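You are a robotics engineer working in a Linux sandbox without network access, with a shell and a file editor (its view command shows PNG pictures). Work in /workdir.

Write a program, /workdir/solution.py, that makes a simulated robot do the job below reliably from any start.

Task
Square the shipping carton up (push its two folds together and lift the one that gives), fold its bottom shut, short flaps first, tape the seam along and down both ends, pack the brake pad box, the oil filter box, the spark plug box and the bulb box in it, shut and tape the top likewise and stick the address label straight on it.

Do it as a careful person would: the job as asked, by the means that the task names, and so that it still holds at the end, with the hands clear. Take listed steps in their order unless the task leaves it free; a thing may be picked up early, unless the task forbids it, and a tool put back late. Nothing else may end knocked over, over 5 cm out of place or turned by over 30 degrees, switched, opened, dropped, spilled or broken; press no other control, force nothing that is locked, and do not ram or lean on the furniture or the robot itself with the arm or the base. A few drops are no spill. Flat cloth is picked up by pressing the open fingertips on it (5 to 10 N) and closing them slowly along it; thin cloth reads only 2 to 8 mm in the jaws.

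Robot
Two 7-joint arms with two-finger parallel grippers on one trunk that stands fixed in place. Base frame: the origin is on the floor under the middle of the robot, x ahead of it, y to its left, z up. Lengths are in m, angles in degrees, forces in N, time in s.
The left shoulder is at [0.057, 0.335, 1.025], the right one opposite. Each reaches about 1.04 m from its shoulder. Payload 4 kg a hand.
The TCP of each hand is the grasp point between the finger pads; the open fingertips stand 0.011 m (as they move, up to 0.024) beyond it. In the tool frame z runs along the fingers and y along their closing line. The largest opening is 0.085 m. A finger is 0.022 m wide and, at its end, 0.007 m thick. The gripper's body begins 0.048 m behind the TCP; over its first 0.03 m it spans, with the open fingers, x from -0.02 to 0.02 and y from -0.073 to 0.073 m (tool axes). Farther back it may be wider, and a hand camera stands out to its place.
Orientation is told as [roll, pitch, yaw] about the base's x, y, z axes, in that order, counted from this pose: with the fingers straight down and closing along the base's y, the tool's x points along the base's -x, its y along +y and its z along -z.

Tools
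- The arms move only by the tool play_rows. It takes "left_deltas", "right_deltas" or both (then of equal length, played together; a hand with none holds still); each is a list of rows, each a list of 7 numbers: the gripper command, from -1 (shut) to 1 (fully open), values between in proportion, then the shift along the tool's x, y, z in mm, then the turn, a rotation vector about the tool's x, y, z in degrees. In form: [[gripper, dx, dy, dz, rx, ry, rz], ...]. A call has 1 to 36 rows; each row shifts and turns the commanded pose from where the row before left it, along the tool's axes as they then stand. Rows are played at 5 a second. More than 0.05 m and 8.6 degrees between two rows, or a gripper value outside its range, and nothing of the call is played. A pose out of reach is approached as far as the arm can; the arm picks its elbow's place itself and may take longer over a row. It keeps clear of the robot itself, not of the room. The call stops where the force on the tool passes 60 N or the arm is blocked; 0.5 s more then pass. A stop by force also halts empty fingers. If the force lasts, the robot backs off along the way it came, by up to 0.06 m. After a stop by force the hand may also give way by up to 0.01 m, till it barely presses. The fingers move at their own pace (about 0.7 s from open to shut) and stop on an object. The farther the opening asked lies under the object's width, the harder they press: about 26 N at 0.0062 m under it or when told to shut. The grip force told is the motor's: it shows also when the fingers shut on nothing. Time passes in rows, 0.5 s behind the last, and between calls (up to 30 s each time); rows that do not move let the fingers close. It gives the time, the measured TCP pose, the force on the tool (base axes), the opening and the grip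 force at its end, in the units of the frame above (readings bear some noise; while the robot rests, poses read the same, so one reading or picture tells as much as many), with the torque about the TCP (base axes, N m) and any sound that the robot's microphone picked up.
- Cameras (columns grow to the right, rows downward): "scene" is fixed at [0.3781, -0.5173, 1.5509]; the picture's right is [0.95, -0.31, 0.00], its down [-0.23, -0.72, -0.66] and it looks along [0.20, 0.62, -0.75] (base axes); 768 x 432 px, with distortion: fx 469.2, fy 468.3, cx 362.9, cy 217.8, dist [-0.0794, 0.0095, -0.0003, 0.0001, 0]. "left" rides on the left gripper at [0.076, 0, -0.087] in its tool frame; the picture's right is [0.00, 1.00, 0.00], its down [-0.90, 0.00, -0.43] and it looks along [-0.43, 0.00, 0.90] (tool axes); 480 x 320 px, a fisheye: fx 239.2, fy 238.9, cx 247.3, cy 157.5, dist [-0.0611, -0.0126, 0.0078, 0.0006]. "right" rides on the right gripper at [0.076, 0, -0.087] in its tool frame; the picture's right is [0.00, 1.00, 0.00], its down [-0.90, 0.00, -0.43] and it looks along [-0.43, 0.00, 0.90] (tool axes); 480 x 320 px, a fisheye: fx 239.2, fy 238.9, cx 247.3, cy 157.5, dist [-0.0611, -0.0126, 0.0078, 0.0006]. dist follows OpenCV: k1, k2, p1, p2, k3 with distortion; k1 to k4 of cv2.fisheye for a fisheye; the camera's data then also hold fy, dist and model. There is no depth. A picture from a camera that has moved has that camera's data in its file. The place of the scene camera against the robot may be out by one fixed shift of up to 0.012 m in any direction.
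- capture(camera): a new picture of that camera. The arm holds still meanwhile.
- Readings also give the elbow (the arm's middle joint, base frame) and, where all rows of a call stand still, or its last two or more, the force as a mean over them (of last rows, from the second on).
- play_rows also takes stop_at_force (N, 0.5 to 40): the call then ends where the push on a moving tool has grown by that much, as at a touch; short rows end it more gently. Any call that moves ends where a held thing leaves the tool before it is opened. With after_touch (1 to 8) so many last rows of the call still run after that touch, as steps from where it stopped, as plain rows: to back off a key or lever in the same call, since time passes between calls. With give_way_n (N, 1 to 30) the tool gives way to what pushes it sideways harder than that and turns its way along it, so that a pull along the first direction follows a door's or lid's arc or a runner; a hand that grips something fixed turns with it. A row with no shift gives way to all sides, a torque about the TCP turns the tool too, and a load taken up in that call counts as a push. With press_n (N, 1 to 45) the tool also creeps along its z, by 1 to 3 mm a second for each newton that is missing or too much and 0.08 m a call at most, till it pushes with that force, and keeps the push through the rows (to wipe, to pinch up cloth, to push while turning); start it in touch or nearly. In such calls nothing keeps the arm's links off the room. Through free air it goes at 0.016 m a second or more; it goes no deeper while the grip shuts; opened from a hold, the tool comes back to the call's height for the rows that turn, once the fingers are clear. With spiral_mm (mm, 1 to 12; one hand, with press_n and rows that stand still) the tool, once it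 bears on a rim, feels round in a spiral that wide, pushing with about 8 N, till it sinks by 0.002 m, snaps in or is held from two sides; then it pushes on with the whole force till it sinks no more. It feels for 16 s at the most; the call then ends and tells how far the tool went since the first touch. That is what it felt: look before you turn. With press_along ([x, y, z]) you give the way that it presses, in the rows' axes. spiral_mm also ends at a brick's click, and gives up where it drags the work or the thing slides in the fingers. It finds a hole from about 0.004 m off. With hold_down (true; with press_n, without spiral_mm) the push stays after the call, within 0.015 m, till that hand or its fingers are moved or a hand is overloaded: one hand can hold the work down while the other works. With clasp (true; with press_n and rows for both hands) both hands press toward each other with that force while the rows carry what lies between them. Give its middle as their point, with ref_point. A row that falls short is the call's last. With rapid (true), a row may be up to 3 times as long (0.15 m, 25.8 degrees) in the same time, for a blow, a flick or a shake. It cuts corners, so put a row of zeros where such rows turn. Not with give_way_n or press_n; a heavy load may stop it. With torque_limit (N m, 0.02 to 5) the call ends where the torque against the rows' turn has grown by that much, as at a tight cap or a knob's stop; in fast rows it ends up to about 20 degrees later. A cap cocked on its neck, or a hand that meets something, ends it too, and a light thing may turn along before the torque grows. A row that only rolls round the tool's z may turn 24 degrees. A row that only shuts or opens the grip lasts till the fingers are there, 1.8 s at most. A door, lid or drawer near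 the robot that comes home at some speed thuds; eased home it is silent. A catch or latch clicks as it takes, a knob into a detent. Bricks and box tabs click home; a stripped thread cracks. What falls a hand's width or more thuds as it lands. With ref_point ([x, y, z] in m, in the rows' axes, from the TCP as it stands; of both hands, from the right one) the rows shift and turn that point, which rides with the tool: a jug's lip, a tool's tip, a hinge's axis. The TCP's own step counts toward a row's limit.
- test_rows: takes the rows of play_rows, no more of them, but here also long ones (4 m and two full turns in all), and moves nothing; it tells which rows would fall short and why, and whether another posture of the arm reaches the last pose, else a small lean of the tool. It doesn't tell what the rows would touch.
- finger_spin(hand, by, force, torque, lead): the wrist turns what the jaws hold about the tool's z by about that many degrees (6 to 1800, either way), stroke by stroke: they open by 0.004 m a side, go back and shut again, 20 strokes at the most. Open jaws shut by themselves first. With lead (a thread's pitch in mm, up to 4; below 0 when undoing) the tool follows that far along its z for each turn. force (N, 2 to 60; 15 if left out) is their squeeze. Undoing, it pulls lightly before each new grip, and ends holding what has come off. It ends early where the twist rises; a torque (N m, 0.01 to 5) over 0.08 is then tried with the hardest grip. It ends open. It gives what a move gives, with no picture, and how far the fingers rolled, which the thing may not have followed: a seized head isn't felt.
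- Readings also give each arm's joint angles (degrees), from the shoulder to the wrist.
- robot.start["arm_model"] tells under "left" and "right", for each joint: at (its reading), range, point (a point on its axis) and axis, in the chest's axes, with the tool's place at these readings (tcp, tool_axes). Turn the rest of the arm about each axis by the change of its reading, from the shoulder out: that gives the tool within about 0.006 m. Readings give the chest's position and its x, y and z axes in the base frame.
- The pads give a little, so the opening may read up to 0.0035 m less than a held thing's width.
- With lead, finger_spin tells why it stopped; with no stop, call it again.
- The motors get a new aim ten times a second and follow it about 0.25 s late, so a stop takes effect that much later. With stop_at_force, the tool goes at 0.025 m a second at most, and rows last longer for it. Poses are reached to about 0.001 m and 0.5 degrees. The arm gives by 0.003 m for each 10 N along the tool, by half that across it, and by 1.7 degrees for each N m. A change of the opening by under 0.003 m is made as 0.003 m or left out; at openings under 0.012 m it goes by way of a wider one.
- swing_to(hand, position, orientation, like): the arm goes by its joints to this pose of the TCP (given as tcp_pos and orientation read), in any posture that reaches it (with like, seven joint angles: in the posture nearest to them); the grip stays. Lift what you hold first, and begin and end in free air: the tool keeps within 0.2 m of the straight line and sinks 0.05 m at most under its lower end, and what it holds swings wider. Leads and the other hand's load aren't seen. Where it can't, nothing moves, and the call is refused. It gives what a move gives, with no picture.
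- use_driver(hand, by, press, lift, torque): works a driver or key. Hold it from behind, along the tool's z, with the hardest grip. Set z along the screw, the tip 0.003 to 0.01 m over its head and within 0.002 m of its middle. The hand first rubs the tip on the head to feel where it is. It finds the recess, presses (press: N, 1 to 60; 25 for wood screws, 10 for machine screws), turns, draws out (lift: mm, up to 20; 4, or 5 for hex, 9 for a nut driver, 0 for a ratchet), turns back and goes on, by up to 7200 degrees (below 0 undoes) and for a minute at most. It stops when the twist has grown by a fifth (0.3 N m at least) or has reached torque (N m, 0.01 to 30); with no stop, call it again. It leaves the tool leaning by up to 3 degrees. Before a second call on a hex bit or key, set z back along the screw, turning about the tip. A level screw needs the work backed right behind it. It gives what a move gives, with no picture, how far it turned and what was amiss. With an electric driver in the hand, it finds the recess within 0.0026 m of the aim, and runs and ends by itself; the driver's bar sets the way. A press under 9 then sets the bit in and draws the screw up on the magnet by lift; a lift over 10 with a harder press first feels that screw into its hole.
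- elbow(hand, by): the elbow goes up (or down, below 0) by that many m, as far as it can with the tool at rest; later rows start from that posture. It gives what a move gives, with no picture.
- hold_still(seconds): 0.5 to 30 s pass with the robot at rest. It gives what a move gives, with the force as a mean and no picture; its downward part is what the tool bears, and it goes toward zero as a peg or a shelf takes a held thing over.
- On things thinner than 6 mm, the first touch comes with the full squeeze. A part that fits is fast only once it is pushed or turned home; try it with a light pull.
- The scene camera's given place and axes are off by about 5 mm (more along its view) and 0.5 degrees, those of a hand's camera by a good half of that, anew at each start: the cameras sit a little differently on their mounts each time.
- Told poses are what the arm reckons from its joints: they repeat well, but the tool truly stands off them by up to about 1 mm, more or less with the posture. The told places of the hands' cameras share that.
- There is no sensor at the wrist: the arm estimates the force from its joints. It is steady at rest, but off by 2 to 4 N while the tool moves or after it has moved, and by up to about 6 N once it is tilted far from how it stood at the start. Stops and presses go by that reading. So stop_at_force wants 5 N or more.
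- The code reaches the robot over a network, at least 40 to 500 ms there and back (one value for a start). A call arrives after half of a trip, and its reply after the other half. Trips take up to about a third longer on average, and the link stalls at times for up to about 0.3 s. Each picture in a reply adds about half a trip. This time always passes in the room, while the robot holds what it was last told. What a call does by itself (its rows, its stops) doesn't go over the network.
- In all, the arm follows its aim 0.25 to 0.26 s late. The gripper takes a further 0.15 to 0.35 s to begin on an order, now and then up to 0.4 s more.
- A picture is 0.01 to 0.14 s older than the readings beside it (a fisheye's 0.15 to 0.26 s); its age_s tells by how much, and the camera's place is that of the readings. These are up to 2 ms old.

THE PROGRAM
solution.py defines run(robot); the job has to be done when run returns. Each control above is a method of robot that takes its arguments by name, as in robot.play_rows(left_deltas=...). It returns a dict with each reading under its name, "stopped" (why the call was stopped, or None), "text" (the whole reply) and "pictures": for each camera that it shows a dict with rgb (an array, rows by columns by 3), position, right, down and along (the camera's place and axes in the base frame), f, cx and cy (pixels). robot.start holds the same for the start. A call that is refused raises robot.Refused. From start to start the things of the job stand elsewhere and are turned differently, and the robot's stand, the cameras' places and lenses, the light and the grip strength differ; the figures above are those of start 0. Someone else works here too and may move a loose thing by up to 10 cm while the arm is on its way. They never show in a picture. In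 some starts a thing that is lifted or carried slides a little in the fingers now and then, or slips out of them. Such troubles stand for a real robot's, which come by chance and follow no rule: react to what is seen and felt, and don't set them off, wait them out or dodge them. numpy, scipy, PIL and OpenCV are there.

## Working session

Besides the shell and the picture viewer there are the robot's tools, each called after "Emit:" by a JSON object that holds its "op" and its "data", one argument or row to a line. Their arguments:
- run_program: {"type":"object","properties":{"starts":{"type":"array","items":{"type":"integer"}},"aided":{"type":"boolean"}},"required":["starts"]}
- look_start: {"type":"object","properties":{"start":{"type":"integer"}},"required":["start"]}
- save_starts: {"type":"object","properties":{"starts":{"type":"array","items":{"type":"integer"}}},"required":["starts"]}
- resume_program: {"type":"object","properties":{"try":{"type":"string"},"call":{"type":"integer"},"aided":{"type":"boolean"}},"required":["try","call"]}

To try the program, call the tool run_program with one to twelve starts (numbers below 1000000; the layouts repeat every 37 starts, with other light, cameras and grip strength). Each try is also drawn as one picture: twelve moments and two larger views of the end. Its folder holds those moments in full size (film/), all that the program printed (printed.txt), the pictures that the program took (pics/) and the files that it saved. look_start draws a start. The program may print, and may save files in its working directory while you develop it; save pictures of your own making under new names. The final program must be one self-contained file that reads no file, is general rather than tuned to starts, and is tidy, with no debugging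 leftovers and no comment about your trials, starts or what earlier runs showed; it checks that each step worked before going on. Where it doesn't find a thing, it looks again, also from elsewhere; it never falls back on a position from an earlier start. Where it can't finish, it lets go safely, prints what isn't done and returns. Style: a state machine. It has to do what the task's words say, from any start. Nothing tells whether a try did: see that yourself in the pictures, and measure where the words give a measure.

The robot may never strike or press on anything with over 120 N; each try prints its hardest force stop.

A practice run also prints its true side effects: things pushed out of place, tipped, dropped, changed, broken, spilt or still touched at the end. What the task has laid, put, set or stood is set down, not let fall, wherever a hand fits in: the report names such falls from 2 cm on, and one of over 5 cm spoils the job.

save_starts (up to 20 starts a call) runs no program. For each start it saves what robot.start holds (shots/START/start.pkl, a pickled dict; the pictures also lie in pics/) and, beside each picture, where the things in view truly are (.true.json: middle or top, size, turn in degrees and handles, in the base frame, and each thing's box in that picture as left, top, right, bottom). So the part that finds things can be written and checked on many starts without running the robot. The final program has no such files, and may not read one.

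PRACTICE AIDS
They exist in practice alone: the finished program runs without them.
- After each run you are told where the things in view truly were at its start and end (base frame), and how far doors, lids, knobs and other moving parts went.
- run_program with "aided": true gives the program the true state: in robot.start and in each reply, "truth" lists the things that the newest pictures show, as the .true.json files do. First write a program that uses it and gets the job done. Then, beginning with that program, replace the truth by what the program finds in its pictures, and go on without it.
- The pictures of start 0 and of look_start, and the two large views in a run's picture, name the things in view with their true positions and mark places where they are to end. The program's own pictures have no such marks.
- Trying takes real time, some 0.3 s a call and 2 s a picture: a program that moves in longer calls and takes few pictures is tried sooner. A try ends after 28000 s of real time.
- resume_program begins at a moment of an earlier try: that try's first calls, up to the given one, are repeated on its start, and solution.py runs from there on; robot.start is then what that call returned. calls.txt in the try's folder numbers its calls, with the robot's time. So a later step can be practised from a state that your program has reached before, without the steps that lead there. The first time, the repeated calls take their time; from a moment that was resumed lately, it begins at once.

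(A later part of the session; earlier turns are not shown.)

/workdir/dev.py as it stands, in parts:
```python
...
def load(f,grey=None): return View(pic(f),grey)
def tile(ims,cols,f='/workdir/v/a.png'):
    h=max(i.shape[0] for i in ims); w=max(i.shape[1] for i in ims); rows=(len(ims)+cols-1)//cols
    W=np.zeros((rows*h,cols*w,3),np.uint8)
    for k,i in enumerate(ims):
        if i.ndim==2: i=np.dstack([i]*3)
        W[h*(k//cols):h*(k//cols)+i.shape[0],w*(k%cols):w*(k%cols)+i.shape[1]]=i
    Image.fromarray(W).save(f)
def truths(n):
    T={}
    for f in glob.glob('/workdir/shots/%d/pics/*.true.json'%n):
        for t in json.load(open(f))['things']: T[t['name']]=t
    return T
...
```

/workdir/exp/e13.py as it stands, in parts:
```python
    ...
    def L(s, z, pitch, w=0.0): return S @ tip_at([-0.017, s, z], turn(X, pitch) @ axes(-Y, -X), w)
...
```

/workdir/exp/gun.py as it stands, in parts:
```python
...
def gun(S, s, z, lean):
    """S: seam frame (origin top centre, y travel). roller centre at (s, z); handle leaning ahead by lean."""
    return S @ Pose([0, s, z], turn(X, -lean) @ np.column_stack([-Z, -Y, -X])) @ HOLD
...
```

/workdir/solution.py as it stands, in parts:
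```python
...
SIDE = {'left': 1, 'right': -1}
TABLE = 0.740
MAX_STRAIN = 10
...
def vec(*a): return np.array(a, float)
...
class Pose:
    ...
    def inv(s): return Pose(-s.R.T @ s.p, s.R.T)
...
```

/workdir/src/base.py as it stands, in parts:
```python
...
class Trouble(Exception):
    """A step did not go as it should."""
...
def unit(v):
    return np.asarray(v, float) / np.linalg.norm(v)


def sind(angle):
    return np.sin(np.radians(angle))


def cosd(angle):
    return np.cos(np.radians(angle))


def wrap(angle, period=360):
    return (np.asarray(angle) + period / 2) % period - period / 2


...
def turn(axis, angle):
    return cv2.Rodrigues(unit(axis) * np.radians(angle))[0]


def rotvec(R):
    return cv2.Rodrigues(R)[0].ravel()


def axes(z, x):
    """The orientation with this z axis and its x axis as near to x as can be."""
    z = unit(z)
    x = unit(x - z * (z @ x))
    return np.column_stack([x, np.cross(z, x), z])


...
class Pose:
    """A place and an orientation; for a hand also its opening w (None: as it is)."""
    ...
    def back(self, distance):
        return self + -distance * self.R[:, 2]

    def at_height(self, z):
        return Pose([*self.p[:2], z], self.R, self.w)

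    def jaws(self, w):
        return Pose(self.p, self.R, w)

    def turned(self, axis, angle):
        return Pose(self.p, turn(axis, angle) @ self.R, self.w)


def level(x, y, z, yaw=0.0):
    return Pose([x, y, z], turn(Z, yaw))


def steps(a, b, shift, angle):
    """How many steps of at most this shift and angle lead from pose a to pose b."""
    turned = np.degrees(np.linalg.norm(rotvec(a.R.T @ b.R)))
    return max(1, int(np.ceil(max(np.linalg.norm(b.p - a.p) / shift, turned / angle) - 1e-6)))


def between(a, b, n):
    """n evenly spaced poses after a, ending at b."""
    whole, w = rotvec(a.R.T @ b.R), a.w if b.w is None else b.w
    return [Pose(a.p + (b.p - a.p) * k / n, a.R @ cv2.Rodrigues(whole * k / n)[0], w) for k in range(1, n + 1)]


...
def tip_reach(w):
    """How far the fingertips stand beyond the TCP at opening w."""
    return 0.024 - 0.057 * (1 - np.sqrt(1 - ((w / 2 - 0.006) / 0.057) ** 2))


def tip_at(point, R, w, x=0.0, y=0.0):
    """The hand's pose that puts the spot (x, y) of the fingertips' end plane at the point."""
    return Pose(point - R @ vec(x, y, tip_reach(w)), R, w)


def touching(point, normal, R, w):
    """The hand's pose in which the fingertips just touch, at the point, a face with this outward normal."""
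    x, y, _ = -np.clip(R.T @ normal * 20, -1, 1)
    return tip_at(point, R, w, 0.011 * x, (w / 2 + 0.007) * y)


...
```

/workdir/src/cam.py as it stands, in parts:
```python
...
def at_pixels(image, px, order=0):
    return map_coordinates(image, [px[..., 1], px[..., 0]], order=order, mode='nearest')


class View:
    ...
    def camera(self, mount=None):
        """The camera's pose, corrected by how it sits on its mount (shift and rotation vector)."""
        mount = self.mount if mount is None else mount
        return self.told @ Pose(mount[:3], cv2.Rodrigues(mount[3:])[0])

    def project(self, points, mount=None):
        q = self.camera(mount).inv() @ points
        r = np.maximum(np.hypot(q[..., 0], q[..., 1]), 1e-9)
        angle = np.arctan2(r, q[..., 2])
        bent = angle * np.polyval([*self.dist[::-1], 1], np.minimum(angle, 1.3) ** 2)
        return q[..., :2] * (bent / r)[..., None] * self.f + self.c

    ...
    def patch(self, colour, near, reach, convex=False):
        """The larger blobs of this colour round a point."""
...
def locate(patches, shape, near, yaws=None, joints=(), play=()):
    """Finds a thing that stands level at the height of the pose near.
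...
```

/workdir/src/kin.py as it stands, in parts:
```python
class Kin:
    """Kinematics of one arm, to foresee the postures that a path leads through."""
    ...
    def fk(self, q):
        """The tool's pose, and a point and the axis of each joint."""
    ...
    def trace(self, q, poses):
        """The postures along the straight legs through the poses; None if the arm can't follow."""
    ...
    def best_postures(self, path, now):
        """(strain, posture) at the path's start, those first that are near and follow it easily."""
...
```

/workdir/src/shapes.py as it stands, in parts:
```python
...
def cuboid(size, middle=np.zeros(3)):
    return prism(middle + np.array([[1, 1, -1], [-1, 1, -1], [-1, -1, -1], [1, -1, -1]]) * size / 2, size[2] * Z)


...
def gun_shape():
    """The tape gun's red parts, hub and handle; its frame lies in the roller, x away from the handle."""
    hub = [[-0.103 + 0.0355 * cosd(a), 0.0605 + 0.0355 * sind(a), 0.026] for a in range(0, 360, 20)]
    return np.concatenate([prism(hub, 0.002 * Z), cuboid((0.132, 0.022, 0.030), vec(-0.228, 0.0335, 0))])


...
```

```bash
cd /workdir; cat > src/arms.py <<'E'
class Arms:
    """Moves the two hands along paths of poses."""

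    def __init__(self, robot):
        self.robot, self.reply = robot, robot.start
        self.kin = {hand: Kin(robot.start, hand) for hand in SIDE}
        self.aim = {hand: self.pose(hand) for hand in SIDE}
        self.holding = {}
        self.heard = ''

    def pose(self, hand):
        R = Rot.from_euler('xyz', self.reply[hand + '_orientation'], degrees=True).as_matrix() @ FINGERS_DOWN
        return Pose(self.reply[hand + '_tcp_pos'], R, min(OPEN, self.reply[hand + '_gripper_width']))

    def force(self, hand):
        return vec(*self.reply[hand + '_force'])

    def joints(self, hand):
        return vec(*self.reply[hand + '_joint angles'])

    def take(self, reply):
        """Notes a reply; returns why the call fell short, if it did."""
        self.reply = reply
        self.heard += str(reply.get('heard') or '')
        unreached = re.search('.*out of reach.*', reply['text'])
        why = reply['stopped'] or unreached and unreached[0]
        if why:
            self.aim = {hand: self.pose(hand).jaws(aim.w) for hand, aim in self.aim.items()}
        return why

    def strain(self, hand, path):
        """How awkward the arm gets if it follows the path from where it is."""
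        postures = self.kin[hand].trace(self.joints(hand), path)
        return self.kin[hand].strain(postures and postures[1:])

    def move(self, speed=0.2, spin=40, wait=0, touch=None, **paths):
        """Leads the hands through their poses, in step. With touch, ends at that force and tells if it did."""
        paths = {hand: [path] if isinstance(path, Pose) else path for hand, path in paths.items()}
        for hand, path in paths.items():
            if self.strain(hand, path) > MAX_STRAIN + self.kin[hand].strain([self.joints(hand)]):
                raise Trouble(f'the {hand} arm cannot follow its path')
        rows = {hand: [self.aim[hand]] for hand in paths}
        for i in range(max(map(len, paths.values()))):
            legs = {hand: (rows[hand][-1], path[min(i, len(path) - 1)]) for hand, path in paths.items()}
            n = max(steps(a, b, speed / 5, spin / 5) for a, b in legs.values())
            for hand, (a, b) in legs.items():
                rows[hand] += between(a, b, n)
        return self.play({hand: poses[1:] + poses[-1:] * round(5 * wait) for hand, poses in rows.items()}, touch)

    def play(self, rows, touch):
        """Plays one pose a row, in as many calls as that takes."""
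        def delta(a, b):
            step = a.inv() @ b
            return np.r_[np.clip(2 * b.w / OPEN - 1, -1, 1), 1000 * step.p, np.degrees(rotvec(step.R))].tolist()

        while all(rows.values()):
            call = {hand + '_deltas': [delta(a, b) for a, b in zip([self.aim[hand]] + poses, poses[:36])]
                    for hand, poses in rows.items()}
            reply = self.robot.play_rows(**call, **({'stop_at_force': touch} if touch else {}))
            row = re.search(r'row (\d+)', reply['stopped'] or '')
            done = int(row[1]) if row else 36
            self.aim.update({hand: poses[:done][-1] for hand, poses in rows.items()})
            rows, aim = {hand: poses[done:] for hand, poses in rows.items()}, self.aim
            why = self.take(reply)
            if why and 'left the tool' in why:
                for hand in [hand for hand in self.holding if hand + ' hand' in why]:
                    raise Trouble(f'the {self.holding.pop(hand)} slipped out of the fingers')
                # Both fingers had merely been pressing on something.
                rows = rows if all(rows.values()) else {hand: [aim[hand]] for hand in rows}
                count = max(map(len, rows.values()))
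                rows = {hand: between(self.aim[hand], aim[hand], 3) + rows.get(hand, [aim[hand]] * count)
                        for hand in SIDE}
            elif why and touch and reply['stopped']:
                return True
            elif why:
                raise Trouble(why)
        return False

    def swing(self, hand, posture, splits=2):
        """Takes the arm to a posture by its joints, in stages if it must."""
        pose = self.kin[hand].fk(posture)[0]
        angles = Rot.from_matrix(pose.R @ FINGERS_DOWN.T).as_euler('xyz', degrees=True)
        try:
            reply = self.robot.swing_to(hand=hand, position=pose.p.tolist(), orientation=angles.tolist(),
                                        like=posture.tolist())
        except self.robot.Refused:
            halfway = (posture + self.joints(hand)) / 2
            return splits > 0 and self.swing(hand, halfway, splits - 1) and self.swing(hand, posture, splits - 1)
        self.aim[hand] = pose.jaws(self.aim[hand].w)
        if why := self.take(reply):
            raise Trouble(why)
        return True

    def reach(self, **paths):
        """Brings the hands through free air to the start of their paths, in postures fit for the rest."""
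        paths = {hand: [path] if isinstance(path, Pose) else path for hand, path in paths.items()}
        for hand, path in paths.items():
            direct = self.strain(hand, path)
            if direct > 2.5:
                ranked = self.kin[hand].best_postures(path, self.joints(hand))
                swung = any(self.swing(hand, posture) for strain, posture in ranked if strain + 1.5 < direct)
                if not swung and direct > MAX_STRAIN:
                    raise Trouble(f'the work is out of the {hand} arm\'s reach')
        self.move(**{hand: path[0] for hand, path in paths.items()})

    def pause(self, seconds):
        self.take(self.robot.hold_still(seconds=seconds))


E
python3 - <<'E'
s=open('/workdir/src/kin.py').read()
if not s.startswith('#'): open('/workdir/src/kin.py','w').write('# ---------------------------------------------------------------- the arms\n\n'+s+'\n\n')
E
cat > src/grips.py <<'E'
def hand_points(w):
    """Points on the outside of the fingers, their links and the camera."""
    tip = tip_reach(w)
    profile = [(w / 2, tip), (w / 2 + 0.007, tip), (w / 2 + 0.009, tip - 0.03), (w / 2 + 0.031, tip - 0.048),
               (0.06 + 0.15 * w, -0.085)]
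    finger = np.concatenate([np.linspace(a, b, 6) for a, b in zip(profile, profile[1:])])
    return np.array([(x, side * y, z) for y, z in finger for side in (1, -1) for x in (-0.011, 0, 0.011)]
                    + [(x, y, -0.083) for x in (-0.053, 0.063, 0.097) for y in (-0.015, 0.015)])


def clearance(points, blocks):
    """The least distance of the points from blocks, given as (pose, size); below 0 inside."""
    gaps = [abs(pose.inv() @ points) - np.divide(size, 2) for pose, size in blocks]
    return min((np.linalg.norm(np.maximum(gap, 0), axis=-1) + np.minimum(gap.max(-1), 0)).min() for gap in gaps)


def box_grips(pose, size, blocks):
    """Ways to take a box across its width, as (merit, the box's pose, the hand's pose in it), best first."""
    length, width, height = size
    hand, corners, ways = hand_points(width + 0.01), cuboid(size).reshape(-1, 3), []
    for yaw in range(0, 360, 90 if length - width < 0.002 else 180):
        box = pose.turned(Z, yaw)
        for lean in (0, 25):
            for offset in np.linspace(-1, 1, 5) * (length / 2 - 0.022):
                R = axes([sind(lean), 0, -cosd(lean)], X)
                grip = tip_at(vec(offset + 0.012 * sind(lean), 0, max(0.004 + 0.011 * sind(lean), height - 0.028)),
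                              R, width + 0.01)
                lifts = np.arange(0, 0.09, 0.01)[:, None, None] * -R[:, 2]
                room = min(clearance(box @ (grip @ hand + lifts), blocks),
                           clearance(box @ (corners + lifts), blocks) + 0.004)
                cost = abs(offset) / 8 + lean / 12000 + 0.004 * (wrap(box.yaw + 20) / 120) ** 4
                ways.append((min(room, 0.012) - cost, box, grip))
    return sorted(ways, key=lambda way: -way[0])


E
cat > t.py <<'E'
from dev import *
exec(open('src/grips.py').read())
for n in range(37):
    T=truths(n); t=T['address label']; L=level(*t['centre'],wrap(t['yaw']+90,180))
    fixed=[(L+-0.003*Z,(*LABEL,0.01)),(L.at_height(TABLE+0.0375),FEEDER)]
    B={k:(level(*T[k]['centre'],T[k]['yaw']),BOXES[k][1]) for k in BOXES}; out=[]
    while B:
        W={k:box_grips(*B[k],fixed+[B[j] for j in B if j!=k])[0] for k in B}
        k=max(W,key=lambda k:W[k][0]); m,box,g=W[k]; del B[k]
        out.append('%s %4.1f y%4.0f o%3.0f l%2.0f'%(k[:2],m*1000,box.yaw,g.p[0]*1000,np.degrees(np.arcsin(g.R[0,2]))))
    if any(float(o[3:7])<8 for o in out): print(n,' | '.join(out))
E
time python3 t.py
```

```text
12 oi 12.0 y -18 o  0 l 0 | br 11.7 y -85 o  0 l 0 | bu 11.6 y -87 o  0 l 0 | sp  7.2 y -70 o-25 l25
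22 br 12.0 y  -8 o  0 l 0 | oi 12.0 y  -3 o  0 l 0 | bu 11.9 y -71 o  0 l 0 | sp  6.6 y  81 o-15 l25
24 oi 12.0 y -14 o  0 l 0 | br 11.9 y -72 o  0 l 0 | bu 11.4 y -95 o  0 l 0 | sp -4.5 y -68 o  0 l 0
25 oi 12.0 y -18 o  0 l 0 | br 12.0 y -57 o  0 l 0 | bu 11.7 y -81 o  0 l 0 | sp  6.3 y  85 o-15 l25
27 oi 12.0 y -20 o  0 l 0 | br 12.0 y  14 o  0 l 0 | bu 11.5 y -93 o  0 l 0 | sp  2.3 y -80 o-25 l25
real	0m9.823s
user	0m9.810s
sys	0m0.140s
```

```bash
cd /workdir; cat > t2.py <<'E'
from dev import *
ims=[]
for n in (12,22,24,27):
    T=truths(n); im=np.full((360,360,3),255,np.uint8); c=vec(*T['spark plug box']['centre'])
    for k in [*BOXES,'address label','label feeder']:
        if k not in T: continue
        t=T[k]; P=level(*t['centre'],t['yaw'])@cuboid(t['size'])[-1]-c
        cv2.polylines(im,[np.c_[180-P[:,1]*1200,200-P[:,0]*1200].astype(np.int32)],True,(255,0,0) if 'addr' in k else (0,0,0))
    ims.append(im)
tile(ims,4)
E
python3 t2.py
```

```text
(no output)
```

View /workdir/v/a.png

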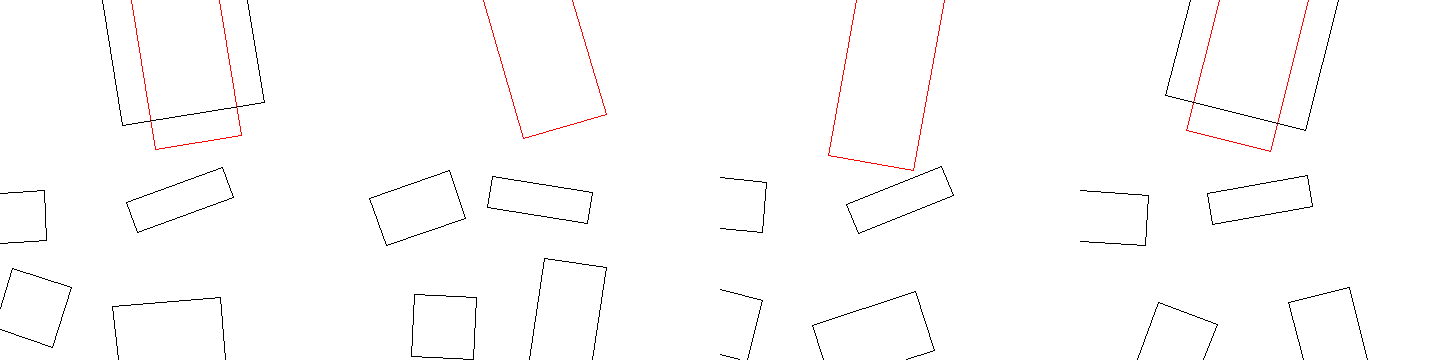

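```bash
cd /workdir; python3 - <<'E'
s=open('src/grips.py').read()
s=s[:s.index('def box_grips')]+'''def box_grips(pose, size, blocks):
    """Ways to take a box across its width, best first.

    Each is (merit, the hand's pose, the hand's pose in the frame of the box's foot once it is held).
    """
    length, width, height = size
    depth = min(height - 0.004, 0.028)
    ways = []
    for yaw in range(0, 360, 90 if length - width < 0.002 else 180):
        box = pose.turned(Z, yaw)
        for offset in np.linspace(-1, 1, 5) * (length / 2 - 0.022):
            held = tip_at(vec(offset, 0, height - depth), axes(-Z, X), width - 0.0035)
            for roll in (0, 14, -14, 28, -28):
                w = min(OPEN, width * cosd(roll) + height * abs(sind(roll)) + 0.01)
                rise = (w / 2 + 0.007) * abs(sind(roll)) - height / 2 * (1 - cosd(roll))
                hand = box @ Pose(rise * Z, turn(X, roll)) @ (held + -height / 2 * Z).jaws(w)
                room = min(clearance(hand.back(d) @ hand_points(w), blocks) for d in np.arange(0, 0.09, 0.01))
                cost = abs(offset) / 8 + rise / 2 + 0.004 * (wrap(box.yaw + 20) / 120) ** 4
                ways.append((min(room, 0.012) - cost, hand, held))
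    return sorted(ways, key=lambda way: -way[0])


'''
open('src/grips.py','w').write(s)
E
sed -i 's/np.degrees(np.arcsin(g.R\[0,2\]))/np.degrees(np.arcsin(box.R[2,1]))/' t.py; time python3 t.py
```

```text
12 oi 12.0 y -18 o  0 l 0 | br 11.7 y -85 o  0 l 0 | bu 11.6 y -87 o  0 l 0 | sp  5.7 y -70 o  0 l-28
22 br 12.0 y  -8 o  0 l 0 | oi 12.0 y  -3 o  0 l 0 | bu 11.9 y -71 o  0 l 0 | sp  7.8 y -99 o  0 l-14
24 oi 12.0 y -14 o  0 l 0 | br 11.9 y -72 o  0 l 0 | bu 11.4 y -95 o  0 l 0 | sp  2.0 y -68 o-21 l-28
27 oi 12.0 y -20 o  0 l 0 | br 12.0 y  14 o  0 l 0 | bu 11.5 y -93 o  0 l 0 | sp  5.6 y -80 o  0 l-28
35 oi 12.0 y -14 o  0 l 0 | br 12.0 y -27 o  0 l 0 | bu 11.3 y -98 o  0 l 0 | sp  6.8 y -99 o 10 l-14
real	1m20.116s
user	1m20.171s
sys	0m0.100s
```

```bash
cd /workdir; cat > src/paths.py <<'E'
# ---------------------------------------------------------------- the hands' poses for each step

def leaning(x, y, camera=X):
    """Fingers that point down, tipped by these angles toward x and y."""
    return axes([sind(x) / cosd(x), sind(y) / cosd(y), -1], camera)


def on_flat(side, z):
    """Fingertips over one half of the flat carton."""
    return tip_at(vec(0, 0.115 * side, z), leaning(0, -6 * side), 0.05)


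def fold_places(shear):
    """Where the left and the right fold are to be, in the flat carton's frame, once it is open by this angle."""
    left = vec(0, np.interp(shear, [10, 60], [0.185, 0.095]), BOARD)
    return left, left + vec(0, -0.22 - 0.15 * cosd(shear), 0.15 * sind(shear))


def on_fold(side, shear, gap=0.0):
    """A hand that pushes its fold toward the other one, along the carton's diagonal."""
    left, right = fold_places(shear)
    bite = np.interp(shear, [2, 6, 15, 40, 80], [0.008, 0.014, 0.013, 0.007, 0.002]) - gap
    push = bite * unit(left - right) - BOARD * sind(shear) * Y
    if side > 0:
        lean = np.interp(shear, [40, 90], [5, 33])
        return tip_at(vec(0, (left - push)[1], 0.0016 + 0.022 * sind(lean)), leaning(0, -lean, Y), 0.05, x=-0.011)
    return tip_at(right + push - np.interp(shear, [50, 85], [0, 0.005]) * Z, leaning(0, 20), 0.03, y=0.015)


def on_roof(shear, dip, w=0.06):
    """The right hand on the upper wall of the opened carton."""
    return tip_at(fold_places(shear)[1] + vec(0, 0.026, BOARD - dip), leaning(0, 20), w, y=-w / 2)


def middle_height(roll):
    """The height of the carton's middle as it rolls on the table: 0 is upright, 90 lying, 180 bottom up."""
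    return TABLE + HALF_WIDTH * abs(sind(roll)) + max(LID * cosd(roll), -OPEN_END * cosd(roll))


def clasping(side, camera, tilt, gap):
    """A nearly level hand on an end wall, its camera turned from straight up, its wrist tilted toward the camera."""
    up = turn(Y, camera) @ Z
    R = axes(-side * cosd(tilt) * Y - sind(tilt) * up, up)
    return touching(side * (HALF_LENGTH + gap) * Y, side * Y, R, 0.05)


def steering(carton, side, gap):
    """A hand that comes slanting down on an end wall, from its own side however the carton is turned."""
    out = side * carton.R[:, 1]
    return touching(carton.p + (HALF_LENGTH + gap) * out + 0.012 * Z, out, leaning(10, -45 * side, -out), 0.05)


def on_flap(out, angle, radius, R, dip=0.004, aside=0.0, w=0.002):
    """Fingertips on the upper flap of the wall that faces out, so far from its hinge and aside from its middle."""
    hinge = out * (vec(HALF_WIDTH, HALF_LENGTH, 0) - BOARD) + (LONG_HINGE if out[0] else SHORT_HINGE) * Z
    rise, normal = cosd(angle) * Z - sind(angle) * out, sind(angle) * Z + cosd(angle) * out
    return touching(hinge + radius * rise + (BOARD - dip) * normal + aside * (Y if out[0] else X), normal, R, w)


def on_short_flap(side, angle, dip=0.004):
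    """The right hand ends near its hinge and leaning away, which leaves the middle to the left hand."""
    radius, lean = (np.interp(angle, [40, 100], ends) for ends in
                    (([0.055, 0.055], [25, 15]) if side > 0 else ([0.055, 0.03], [25, 50])))
    return on_flap(side * Y, angle, radius, leaning(12, -side * lean), dip, -0.025)


def on_both_short_flaps(w):
    """The left hand, its outer finger staying on the left flap while the inner one opens onto the right flap."""
    return tip_at(vec(-0.025, 0.042, SHORT_HINGE - 0.018), leaning(12, -13), w, y=-w / 2)


def on_long_flap(side, angle, dip=0.004):
    """The left hand takes the near long flap, the right hand the far one."""
    radius = np.interp(angle, [0, 35], [0.066, 0.047])
    return on_flap(-side * X, angle, radius, leaning(20 if side > 0 else 0, -32 * side), dip, -0.07 * side)


def astride_seam(z, w):
    """The left hand with a finger on each long flap, at the end that the tape reaches last."""
    return tip_at(vec(0, 0.085, LID + z), leaning(0, -25, -Y), w, x=-0.011)


def beside_seam(z):
    """The left hand on the far long flap, out of the tape gun's way."""
    return touching(vec(0.066, 0.06, LID + z), Z, leaning(-24, -19), 0.002)


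GUN_GRIP = Pose([-0.185, 0.0335, 0], leaning(30, 0), 0)
GUN_HEIGHT = TABLE + 0.029


def gun_at(y, z, lean):
    """The gun with its roller on the seam, so far over the lid, and its handle leaning ahead."""
    return Pose([0, y, LID + z], turn(X, -lean) @ axes(-X, -Z))


TAPE_APPROACH = [gun_at(-0.16, 0.05, -10), gun_at(-0.14, -0.06, -10)]
TAPE_FIRST_END = [gun_at(-0.116, -0.06, -10), gun_at(-0.118, 0, -10),
                  *(gun_at(-HALF_LENGTH - 0.006 * cosd(a), 0.007 * sind(a), a / 9 - 10) for a in (30, 60, 90)),
                  gun_at(-0.05, 0.007, 5)]
TAPE_LAST_END = [gun_at(0.03, 0.007, 30),
                 *(gun_at(HALF_LENGTH + 0.007 * sind(a), 0.007 * cosd(a), 54) for a in (0, 30, 60, 90)),
                 gun_at(0.118, -0.02, 54), gun_at(0.117, -0.062, 54)]
TAPE_CUT = [gun_at(0.14, -0.06, 45), gun_at(0.235, -0.05, 5), gun_at(0.22, 0.06, 5)]

PINCH_DEPTH = 0.013


def pinching(pitch, w, depth=PINCH_DEPTH):
    """The left hand on the label's end; the frame lies at that end, x along the label."""
    return tip_at(depth * X, turn(Y, pitch) @ axes(X, -Y), w)


def laying_label(angle, w=0.0):
    """The held end of the label comes down on an arc round the place of its free end."""
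    end = vec(HALF_WIDTH / 2, 0.145 * cosd(angle) - LABEL[0] / 2, LID + 0.002 + 0.145 * sind(angle))
    return Pose(end, turn(Z, -90)) @ pinching(np.interp(angle, [4, 45], [25, 12]), w, 0)


E
cat > src/job.py <<'E'
# ---------------------------------------------------------------- the job

class Job:
    """The states of the job. Each returns the next state or raises Trouble."""

    def __init__(self, robot):
        self.arms = Arms(robot)
        self.eyes = Eyes(robot, self.arms)
        self.edge = self.lane = self.carton = self.gun = self.label = None
        self.boxes, self.packed = {}, {}
        self.upright = False

    def both(self, frame, pose, values, **options):
        """Moves both hands through pose(side, value), given in the frame."""
        self.arms.move(**self.paths(frame, pose, values), **options)

    @staticmethod
    def paths(frame, pose, values):
        return {hand: [frame @ pose(side, value) for value in values] for hand, side in SIDE.items()}

    def come_down(self, height, **paths):
        """Brings the hands to the start of their paths from a safe height."""
        self.arms.reach(**{hand: [path[0].at_height(max(height, path[0].p[2])), *path] for hand, path in paths.items()})
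        self.arms.move(speed=0.15, **{hand: path[0] for hand, path in paths.items()})

    def go_up(self, height, *hands):
        self.arms.move(**{hand: self.arms.aim[hand].at_height(max(height, self.arms.aim[hand].p[2]))
                          for hand in hands or SIDE})

    def survey(self):
        self.edge, self.carton, self.gun, self.label, self.boxes = self.eyes.survey()
        things = [*self.boxes.values(), (self.label, FEEDER)]
        left = min((pose @ cuboid(size))[..., 1].min() for pose, size in things)
        right = (self.gun @ gun_shape())[..., 1].max() + 0.017
        self.lane = (left + right) / 2
        return self.lay_out

    def lay_out(self):
        """Slides the flat carton to where both folds have room for a hand."""
        goal = level(self.edge + 0.14, self.lane + 0.015, TABLE)
        for _ in range(4):
            flat = self.carton = self.eyes.flat_carton(self.carton)
            if np.all(abs(flat.p - goal.p) < [0.02, 0.012, 1]) and abs(flat.yaw) < 4:
                return self.square
            self.come_down(0.9, **self.paths(flat, on_flat, [0.04]))
            self.both(flat, on_flat, [0], speed=0.05)
            self.arms.move(speed=0.06, spin=15, **{hand: [frame @ on_flat(side, 0) for frame in between(flat, goal, 3)]
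                                                   for hand, side in SIDE.items()})
            self.carton = goal
            self.go_up(0.85)
        raise Trouble('the flat carton does not slide into place')

    def square(self):
        """Pushes the folds together, lifts the right one and breaks the creases, so that the carton stays square."""
        arms, flat = self.arms, self.carton
        self.come_down(0.9, **{hand: [flat @ on_fold(side, 2, 0.02) + 0.03 * Z, flat @ on_fold(side, 94)]
                               for hand, side in SIDE.items()})
        self.both(flat, lambda side, gap: on_fold(side, 2, gap), [0.02, 0], speed=0.06)
        self.both(flat, on_fold, np.linspace(5, 94, 29))
        arms.move(right=[flat @ on_roof(96, 0.011, w) for w in np.linspace(0.03, 0.06, 7)], speed=0.04)
        arms.move(left=[arms.aim['left'] + vec(0, 0.02, 0.02), arms.aim['left'] + vec(0, 0.10, 0.24)])
        arms.move(right=[flat @ on_roof(shear, np.interp(shear, [100, 130], [0.011, 0.004]))
                         for shear in np.linspace(96, 131, 12)])
        arms.pause(10)
        arms.move(right=[flat @ on_roof(shear, 0.004) for shear in np.linspace(131, 90, 12)])
        arms.move(right=[flat @ on_roof(85, -0.008), flat @ on_roof(80, -0.05)], speed=0.04)
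        self.carton = flat @ Pose(-0.015 * Y)
        return self.stand

    def roll(self, start, end, camera, tilts, lift):
        """Clasps the end walls and rolls the carton about its length."""
        begin = self.carton.at_height(0)
        goal = level(self.edge + 0.11, self.lane, 0)

        def pose(side, share, gap, lift):
            roll = start + share * (end - start)
            middle = level(*(begin.p + share * (goal.p - begin.p))[:2], middle_height(roll) + lift, (1 - share) * begin.yaw)
            return middle @ (clasping(side, roll + camera, np.interp(share, [0, 1], tilts), gap) + turn(Y, roll) @ (0.008 * Z))

        def paths(*stations):
            return {hand: [pose(side, *station) for station in stations] for hand, side in SIDE.items()}

        carried = [(share, -0.006, lift) for share in np.linspace(0, 1, abs(end - start) // 6)]
        self.come_down(1.04, **paths((0, 0.02, 0), *carried))
        self.arms.move(**paths((0, -0.006, 0)), speed=0.03)
        self.arms.move(**paths(*carried), speed=0.1)
        self.arms.move(**paths((1, -0.006, 0), (1, 0.02, 0)), speed=0.04)
        self.carton = goal.at_height(middle_height(end))
        self.go_up(1.04)

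    def stand(self):
        self.carton, shear = self.eyes.lying_carton(self.carton)
        self.roll(90, 180, -70, (22, 3), 0.008)
        return self.fold

    def shift(self, depth, yaw):
        """Lifts the carton by its end walls and sets it down so far from the table's edge, at this yaw."""
        start, goal = self.carton, level(self.edge + depth, self.lane, self.carton.p[2], yaw)

        def paths(*stations):
            return {hand: [steering(carton, side, gap) for carton, gap in stations] for hand, side in SIDE.items()}

        carried = [(carton + 0.006 * Z, -0.007) for carton in [start, *between(start, goal, 8)]]
        self.come_down(start.p[2] + 0.16, **paths((start, 0.022), *carried))
        self.arms.move(**paths((start, -0.007)), speed=0.03)
        self.arms.move(**paths(*carried, (goal, -0.007)), speed=0.07)
        self.arms.move(**paths((goal, 0.022)), speed=0.04)
        self.carton = goal
        self.go_up(goal.p[2] + 0.16)

    def fold(self):
        """Folds the short flaps in, keeps them down with one hand and folds the long flaps over them."""
        arms = self.arms
        carton = self.carton = self.eyes.standing_carton(self.carton, (0, 0, 0, 0))[0]
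        above = carton.p[2] + OPEN_END + 0.05
        self.come_down(above, **{hand: [carton @ on_short_flap(side, 0, -0.025), carton @ on_short_flap(side, 100)]
                                 for hand, side in SIDE.items()})
        self.both(carton, on_short_flap, np.linspace(0, 100, 13))
        arms.move(left=[carton @ on_both_short_flaps(w) for w in np.linspace(0.002, OPEN, 14)])
        self.eyes.debug()
        for hand in ('right', 'left'):
            self.go_up(above, hand)
            path = [carton @ on_long_flap(SIDE[hand], angle) for angle in np.linspace(0, 86, 12)]
            self.come_down(above, **{hand: [carton @ on_long_flap(SIDE[hand], 0, -0.02), *path]})
            arms.move(**{hand: path})
        arms.pause(6)
        self.both(carton, on_long_flap, np.linspace(80, 30, 6))
        self.go_up(above)
        self.carton = self.eyes.standing_carton(self.carton, (45, 90, 45, 90))[0]
        self.shift(0.145, 45)
        return self.take_gun

    def take_gun(self):
        arms = self.arms
        self.carton = self.eyes.standing_carton(self.carton, (45, 90, 45, 90))[0]
        self.gun = self.eyes.gun(self.gun)
        grip = self.gun @ GUN_GRIP
        self.come_down(0.9, right=[(grip + 0.05 * Z).jaws(0.06), grip, *self.gun_way(GUN_GRIP),
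                                   *(self.carton @ gun @ GUN_GRIP for gun in TAPE_FIRST_END + TAPE_LAST_END + TAPE_CUT)])
        arms.move(right=grip.jaws(0.06), speed=0.08)
        arms.move(right=grip, wait=0.6)
        arms.holding['right'] = 'tape gun'
        arms.move(right=grip + 0.05 * Z, speed=0.05)
        return self.tape

    def gun_way(self, grip):
        """From over the gun's place to the start of the seam."""
        lifted = self.gun @ grip + 0.1 * Z
        return [lifted, (lifted + 0.16 * Z).turned(X, 50), self.carton @ TAPE_APPROACH[0] @ grip]

    def tape(self):
        """Holds the long flaps shut and runs the gun up one end, along the seam and down the other end."""
        arms, carton = self.arms, self.carton
        grip = GUN_GRIP
        arms.move(right=self.gun_way(grip), speed=0.15, spin=30)
        press = [carton @ astride_seam(z, w) for z, w in
                 ((0.09, OPEN), (0.014, OPEN), (0.008, 0.065), (0.002, 0.045), (-0.014, 0.045))]
        arms.reach(left=[*press, carton @ beside_seam(0)])
        arms.move(left=press, speed=0.05)
        grip = self.eyes.gun_in_hand()
        arms.move(right=[carton @ gun @ grip for gun in TAPE_APPROACH], speed=0.12)
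        arms.heard = ''
        arms.move(right=[carton @ gun @ grip for gun in TAPE_FIRST_END], speed=0.035)
        arms.move(left=[carton @ astride_seam(0.022, 0.045), carton @ beside_seam(0.022), carton @ beside_seam(-0.014)], speed=0.07)
        arms.move(right=[carton @ gun @ grip for gun in TAPE_LAST_END[:2]], speed=0.06)
        arms.move(right=[carton @ gun @ grip for gun in TAPE_LAST_END[2:]], speed=0.03)
        arms.move(right=carton @ TAPE_CUT[0] @ grip, speed=0.06)
        arms.move(left=[carton @ beside_seam(0.03), carton @ beside_seam(0.15) + 0.1 * Y])
        arms.move(right=[carton @ gun @ grip for gun in TAPE_CUT], speed=0.1, spin=25)
        arms.move(right=self.gun_way(grip)[::-1], speed=0.15, spin=30)
        arms.move(right=self.gun @ grip + 0.001 * Z, speed=0.06)
        del arms.holding['right']
        arms.move(right=arms.aim['right'].jaws(0.06), wait=0.4)
        self.go_up(0.9, 'right')
        self.carton = self.eyes.standing_carton(self.carton, (90, 90, 90, 90))[0]
        self.shift(0.12, 0)
        return self.take_label if self.upright else self.turn_over

    def turn_over(self):
        self.carton = self.eyes.standing_carton(self.carton, (90, 90, 90, 90))[0]
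        self.roll(180, 0, 15, (-25, 24), 0.025)
        self.upright = True
        return self.pack

    def pack(self):
        """Puts in the box that is easiest to take. The first of each pair is swept aside to make room for its mate."""
        arms = self.arms
        carton = self.carton = self.eyes.standing_carton(self.carton, (0, 0, 0, 0))[0]
        self.boxes = self.eyes.boxes({name: box for name, box in self.boxes.items() if name not in self.packed})
        name = max(self.boxes, key=lambda name: self.grips(name)[0][0])
        self.boxes[name] = self.eyes.box(name, *self.boxes[name])
        _, grip, held = self.grips(name)[0]
        end = ENDS[name]
        first = end not in self.packed.values()
        floor = carton @ level(0, 0.048 * end, 2 * BOARD - LID)

        def inside(x, z, hand):
            tilt = np.interp(x, [-0.04, -0.014, -0.006, 0.006], [20, 7, 0, 0]) - np.interp(x, [0.006, 0.04], [0, 20])
            return floor @ Pose([x, 0, z], turn(Y, tilt) @ turn(Z, -90 * end)) @ hand

        width = self.boxes[name][1][1]
        place = inside(0.004, 0.001, held) if first else inside(-0.016, 0.004, held)
        above = carton.p[2] + OPEN_END + 0.075
        self.come_down(0.88, left=[grip.back(0.08), grip, grip.at_height(above), place.at_height(above), place])
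        arms.move(left=grip.back(0.04), speed=0.1)
        if arms.move(left=grip, touch=10):
            raise Trouble(f'something is in the way of the {name}')
        arms.move(left=grip.jaws(held.w), wait=0.6)
        arms.holding['left'] = name
        grip = grip.jaws(held.w)
        arms.move(left=[grip.back(0.08), grip.back(0.08).at_height(above), place.at_height(above)], speed=0.15)
        arms.move(left=place + 0.055 * Z, speed=0.1)
        arms.move(left=place, touch=8)
        del arms.holding['left']
        arms.move(left=arms.aim['left'].jaws(width + 0.008), wait=0.4)
        if first:
            fingers = tip_at(0.014 * Z, axes(-Z, X), 0.002)
            start, stop = -width / 2 - 0.014, HALF_WIDTH - BOARD - width - 0.009
            arms.move(left=arms.aim['left'] + 0.055 * Z, speed=0.1)
            arms.move(left=inside(start, 0.055, fingers), wait=0.6)
            arms.move(left=[inside(x, 0, fingers) for x in [*np.linspace(start, stop, 8), 0]], speed=0.06)
        self.go_up(above, 'left')
        self.packed[name] = end
        return self.pack if len(self.packed) < len(BOXES) else self.fold

    def grips(self, name):
        blocks = [(self.label + -0.003 * Z, (*LABEL, 0.01)), (self.label.at_height(TABLE + FEEDER[2] / 2), FEEDER)]
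        return box_grips(*self.boxes[name], blocks + [box for other, box in self.boxes.items() if other != name])

    def take_label(self):
        arms = self.arms
        self.carton = self.eyes.standing_carton(self.carton, (90, 90, 90, 90))[0]
        self.label = self.eyes.label(self.label)
        end = self.label @ Pose(-LABEL[0] / 2 * X)
        lifted = end @ pinching(12, 0) + vec(-0.04, 0, 0.17)
        self.come_down(0.95, left=[end @ pinching(20, 0.024, -0.02), end @ pinching(20, 0.024), lifted,
                                   *(self.carton @ laying_label(angle) for angle in (70, 4))])
        arms.move(left=end @ pinching(20, 0.024), speed=0.05)
        arms.move(left=end @ pinching(20, 0), wait=0.6)
        arms.holding['left'] = 'label'
        arms.move(left=lifted, speed=0.08)
        return self.stick_label

    def stick_label(self):
        arms, carton = self.arms, self.carton

        def dab(y, z):
            return carton @ touching(vec(HALF_WIDTH / 2, y, LID + z), Z, leaning(0, 25, Y), 0.035)

        arms.reach(right=[dab(-0.15, 0.12), dab(0.07, 0)])
        arms.move(left=carton @ laying_label(45) + 0.06 * Z, speed=0.15)
        self.eyes.debug()
        arms.move(left=[carton @ laying_label(angle) for angle in (45, 35, 25, 15, 4)], speed=0.05)
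        self.eyes.debug()
        arms.move(right=[dab(-0.03, 0.02), dab(-0.03, -0.014)], speed=0.1)
        del arms.holding['left']
        free = carton @ laying_label(6, 0.012)
        arms.move(left=free, wait=0.4)
        arms.move(left=free + 0.05 * Y, speed=0.03)
        arms.move(left=free + vec(0, 0.08, 0.15))
        self.eyes.debug()
        for y in (-0.03, 0, 0.03, 0.05, 0.072, -0.07):
            arms.move(right=[dab(y, 0.02), dab(y, -0.008), dab(y, 0.02)], speed=0.08)
        self.go_up(1.0)
        self.carton = self.eyes.standing_carton(self.carton, (90, 90, 90, 90))[0]
        return None


ENDS = {'brake pad box': 1, 'bulb box': 1, 'oil filter box': -1, 'spark plug box': -1}
E
cat > t.py <<'E'
# dev: per-layout scene facts from the start pictures
from dev import *
out={}
for n in range(37):
    T=truths(n); V=[load('shots/%d/pics/000_%s.png'%(n,c)) for c in SIDE]
    def prof(v,P):
        px=v.project(P); ok=at_pixels(v.clear&(v.saturation<0.2),px); return np.where(ok,at_pixels(v.value,px,1),np.nan)
    xs=np.arange(0.33,0.6,0.002); P=np.stack(np.meshgrid(xs,np.linspace(-0.35,0.42,60),TABLE,indexing='ij'),-1)[:,:,0]
    A=np.hstack([prof(v,P) for v in V]); e=xs[2:-2][np.nanargmax(np.nan_to_num(A[4:]-A[:-4]).mean(1))]
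    ys=np.arange(0.42,0.62,0.002); P=np.stack(np.meshgrid(np.linspace(e+0.02,e+0.25,40),ys,TABLE),-1)[:,:,0]
    A=prof(V[0],P); l=ys[2:-2][np.argmax(abs(np.nan_to_num(A[4:]-A[:-4]).mean(1)))]
    near=level(e+0.31,l-0.95,0.769); G,_,m=locate([v.patch('red',near@vec(-.16,.04,0),0.25) for v in V],gun_shape,near,range(-45,46,15))
    near=level(0.6,-0.05,TABLE); C,_,mc=locate([v.patch('brown',near.p,0.15) for v in V],flat_shape,near,range(-30,31,15))
    t=T['address label']; L=level(*t['centre'],wrap(t['yaw']+90,180))
    B={k:(level(*T[k]['centre'],T[k]['yaw']),BOXES[k][1]) for k in BOXES}
    left=min((p@cuboid(s))[...,1].min() for p,s in [*B.values(),(L,FEEDER)]); right=(G@gun_shape())[...,1].max()+0.017
    f=lambda P:[*P.p,P.yaw]
    out[n]=dict(edge=e,wall=l,gun=f(G),flat=f(C),label=f(L),boxes={k:f(B[k][0]) for k in B})
    print('%2d e %.3f wall %.3f gun %.2f %.2f %3.0f (%.2f) flat %.3f %.3f (%.2f) free %.3f..%.3f =%.3f lane-wall %.3f lab %.2f %.2f %3.0f'%(n,e,l,G.p[0]-e,G.p[1],G.yaw,m,C.p[0]-e,C.p[1],mc,right,left,left-right,(left+right)/2-l,L.p[0]-e,L.p[1]-l,L.yaw))
json.dump(out,open('layouts.json','w'))
E
python3 t.py
```

```text
 0 e 0.428 wall 0.488 gun 0.33 -0.48  -3 (1.00) flat 0.184 -0.048 (0.99) free -0.356..0.162 =0.518 lane-wall -0.585 lab 0.34 -0.24  -1
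 1 e 0.430 wall 0.496 gun 0.39 -0.53 -18 (0.44) flat 0.144 -0.070 (0.71) free -0.382..0.151 =0.534 lane-wall -0.611 lab 0.31 -0.25   6
 2 e 0.428 wall 0.484 gun 0.35 -0.41  26 (0.99) flat 0.178 -0.071 (0.94) free -0.350..0.136 =0.485 lane-wall -0.591 lab 0.33 -0.27 -30
 3 e 0.428 wall 0.486 gun 0.34 -0.50 -22 (1.00) flat 0.186 -0.057 (0.99) free -0.333..0.155 =0.488 lane-wall -0.575 lab 0.34 -0.20   0
 4 e 0.474 wall 0.504 gun 0.42 -0.37  21 (1.00) flat 0.191 -0.062 (0.99) free -0.302..0.126 =0.428 lane-wall -0.592 lab 0.35 -0.30  22
 5 e 0.434 wall 0.496 gun 0.35 -0.44   1 (0.93) flat 0.187 -0.065 (0.97) free -0.326..0.172 =0.498 lane-wall -0.573 lab 0.33 -0.24   0
 6 e 0.426 wall 0.532 gun 0.32 -0.29  65 (0.64) flat 0.168 -0.015 (0.99) free -0.305..0.214 =0.518 lane-wall -0.578 lab 0.35 -0.26   0
 7 e 0.476 wall 0.502 gun 0.37 -0.37  26 (0.94) flat 0.192 -0.064 (0.85) free -0.310..0.135 =0.445 lane-wall -0.589 lab 0.35 -0.29  22
 8 e 0.486 wall 0.534 gun 0.33 -0.39  -6 (1.00) flat 0.143 0.020 (0.73) free -0.263..0.189 =0.451 lane-wall -0.571 lab 0.33 -0.28  10
 9 e 0.428 wall 0.494 gun 0.34 -0.50 -29 (0.95) flat 0.151 -0.043 (0.80) free -0.297..0.132 =0.429 lane-wall -0.577 lab 0.35 -0.28 -30
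10 e 0.428 wall 0.506 gun 0.35 -0.46  -3 (0.89) flat 0.186 -0.064 (0.90) free -0.340..0.170 =0.510 lane-wall -0.591 lab 0.33 -0.25   0
11 e 0.480 wall 0.498 gun 0.34 -0.41  12 (0.97) flat 0.145 -0.095 (0.96) free -0.317..0.190 =0.507 lane-wall -0.562 lab 0.35 -0.23  17
12 e 0.428 wall 0.482 gun 0.40 -0.40  -4 (0.99) flat 0.178 -0.038 (0.90) free -0.280..0.156 =0.435 lane-wall -0.544 lab 0.31 -0.26   9
13 e 0.472 wall 0.494 gun 0.40 -0.48   4 (0.95) flat 0.166 -0.040 (0.84) free -0.377..0.184 =0.561 lane-wall -0.591 lab 0.35 -0.21  17
14 e 0.430 wall 0.498 gun 0.33 -0.50 -16 (0.96) flat 0.140 -0.081 (0.87) free -0.364..0.183 =0.546 lane-wall -0.589 lab 0.34 -0.23 -30
15 e 0.480 wall 0.492 gun 0.39 -0.39   2 (0.91) flat 0.136 -0.086 (0.79) free -0.281..0.158 =0.439 lane-wall -0.553 lab 0.35 -0.26 -10
16 e 0.426 wall 0.494 gun 0.31 -0.52 -20 (0.91) flat 0.177 -0.063 (0.93) free -0.357..0.143 =0.500 lane-wall -0.601 lab 0.34 -0.26  -8
17 e 0.426 wall 0.604 gun 0.43 -0.28  14 (0.99) flat 0.161 0.052 (0.45) free -0.189..0.246 =0.435 lane-wall -0.575 lab 0.34 -0.26  21
18 e 0.428 wall 0.504 gun 0.37 -0.50  -9 (0.98) flat 0.135 -0.084 (0.99) free -0.377..0.152 =0.529 lane-wall -0.617 lab 0.35 -0.24   8
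19 e 0.426 wall 0.488 gun 0.42 -0.38   8 (0.97) flat 0.144 -0.090 (0.90) free -0.283..0.130 =0.413 lane-wall -0.564 lab 0.34 -0.28 -28
20 e 0.428 wall 0.484 gun 0.44 -0.40   9 (0.99) flat 0.152 -0.036 (0.83) free -0.301..0.128 =0.429 lane-wall -0.570 lab 0.36 -0.29  -6
21 e 0.426 wall 0.550 gun 0.36 -0.44 -18 (1.00) flat 0.140 -0.028 (0.83) free -0.294..0.181 =0.475 lane-wall -0.607 lab 0.34 -0.24  -2
22 e 0.426 wall 0.490 gun 0.36 -0.38  14 (1.00) flat 0.131 -0.057 (0.98) free -0.291..0.161 =0.452 lane-wall -0.555 lab 0.32 -0.26  16
23 e 0.430 wall 0.500 gun 0.38 -0.36  25 (1.00) flat 0.175 -0.036 (0.98) free -0.300..0.174 =0.474 lane-wall -0.563 lab 0.31 -0.24  11
24 e 0.428 wall 0.496 gun 0.35 -0.48 -19 (0.97) flat 0.183 -0.062 (0.91) free -0.332..0.149 =0.480 lane-wall -0.587 lab 0.30 -0.28 -10
25 e 0.428 wall 0.502 gun 0.32 -0.34  72 (0.50) flat 0.121 -0.040 (0.94) free -0.368..0.152 =0.520 lane-wall -0.610 lab 0.33 -0.27 -25
26 e 0.428 wall 0.500 gun 0.33 -0.36  39 (0.46) flat 0.124 -0.081 (0.90) free -0.322..0.139 =0.461 lane-wall -0.592 lab 0.31 -0.22  -3
27 e 0.426 wall 0.498 gun 0.35 -0.51 -10 (0.93) flat 0.189 -0.066 (0.82) free -0.381..0.137 =0.517 lane-wall -0.620 lab 0.33 -0.26 -14
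28 e 0.430 wall 0.484 gun 0.42 -0.42 -14 (1.00) flat 0.143 -0.035 (0.88) free -0.287..0.164 =0.451 lane-wall -0.546 lab 0.34 -0.25  15
29 e 0.426 wall 0.494 gun 0.36 -0.36  25 (0.85) flat 0.186 -0.069 (0.88) free -0.299..0.135 =0.434 lane-wall -0.576 lab 0.34 -0.28 -25
30 e 0.428 wall 0.502 gun 0.35 -0.47  -3 (0.93) flat 0.130 -0.091 (0.90) free -0.348..0.128 =0.476 lane-wall -0.612 lab 0.33 -0.23 -26
31 e 0.426 wall 0.490 gun 0.36 -0.45   0 (0.98) flat 0.188 -0.069 (1.00) free -0.340..0.187 =0.526 lane-wall -0.567 lab 0.34 -0.24   0
32 e 0.534 wall 0.498 gun 0.36 -0.43   8 (0.99) flat 0.152 -0.058 (0.97) free -0.335..0.127 =0.462 lane-wall -0.602 lab 0.33 -0.30 -18
33 e 0.416 wall 0.560 gun 0.44 -0.33   8 (1.00) flat 0.155 0.028 (0.84) free -0.229..0.240 =0.469 lane-wall -0.555 lab 0.34 -0.25  18
34 e 0.426 wall 0.498 gun 0.36 -0.37   6 (1.00) flat 0.150 -0.033 (0.97) free -0.270..0.181 =0.451 lane-wall -0.542 lab 0.34 -0.21   6
35 e 0.430 wall 0.494 gun 0.34 -0.53 -16 (0.97) flat 0.184 -0.073 (0.92) free -0.391..0.136 =0.528 lane-wall -0.621 lab 0.31 -0.28 -17
36 e 0.428 wall 0.484 gun 0.39 -0.33  26 (0.98) flat 0.139 -0.060 (0.97) free -0.271..0.146 =0.417 lane-wall -0.547 lab 0.31 -0.20 -10
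```

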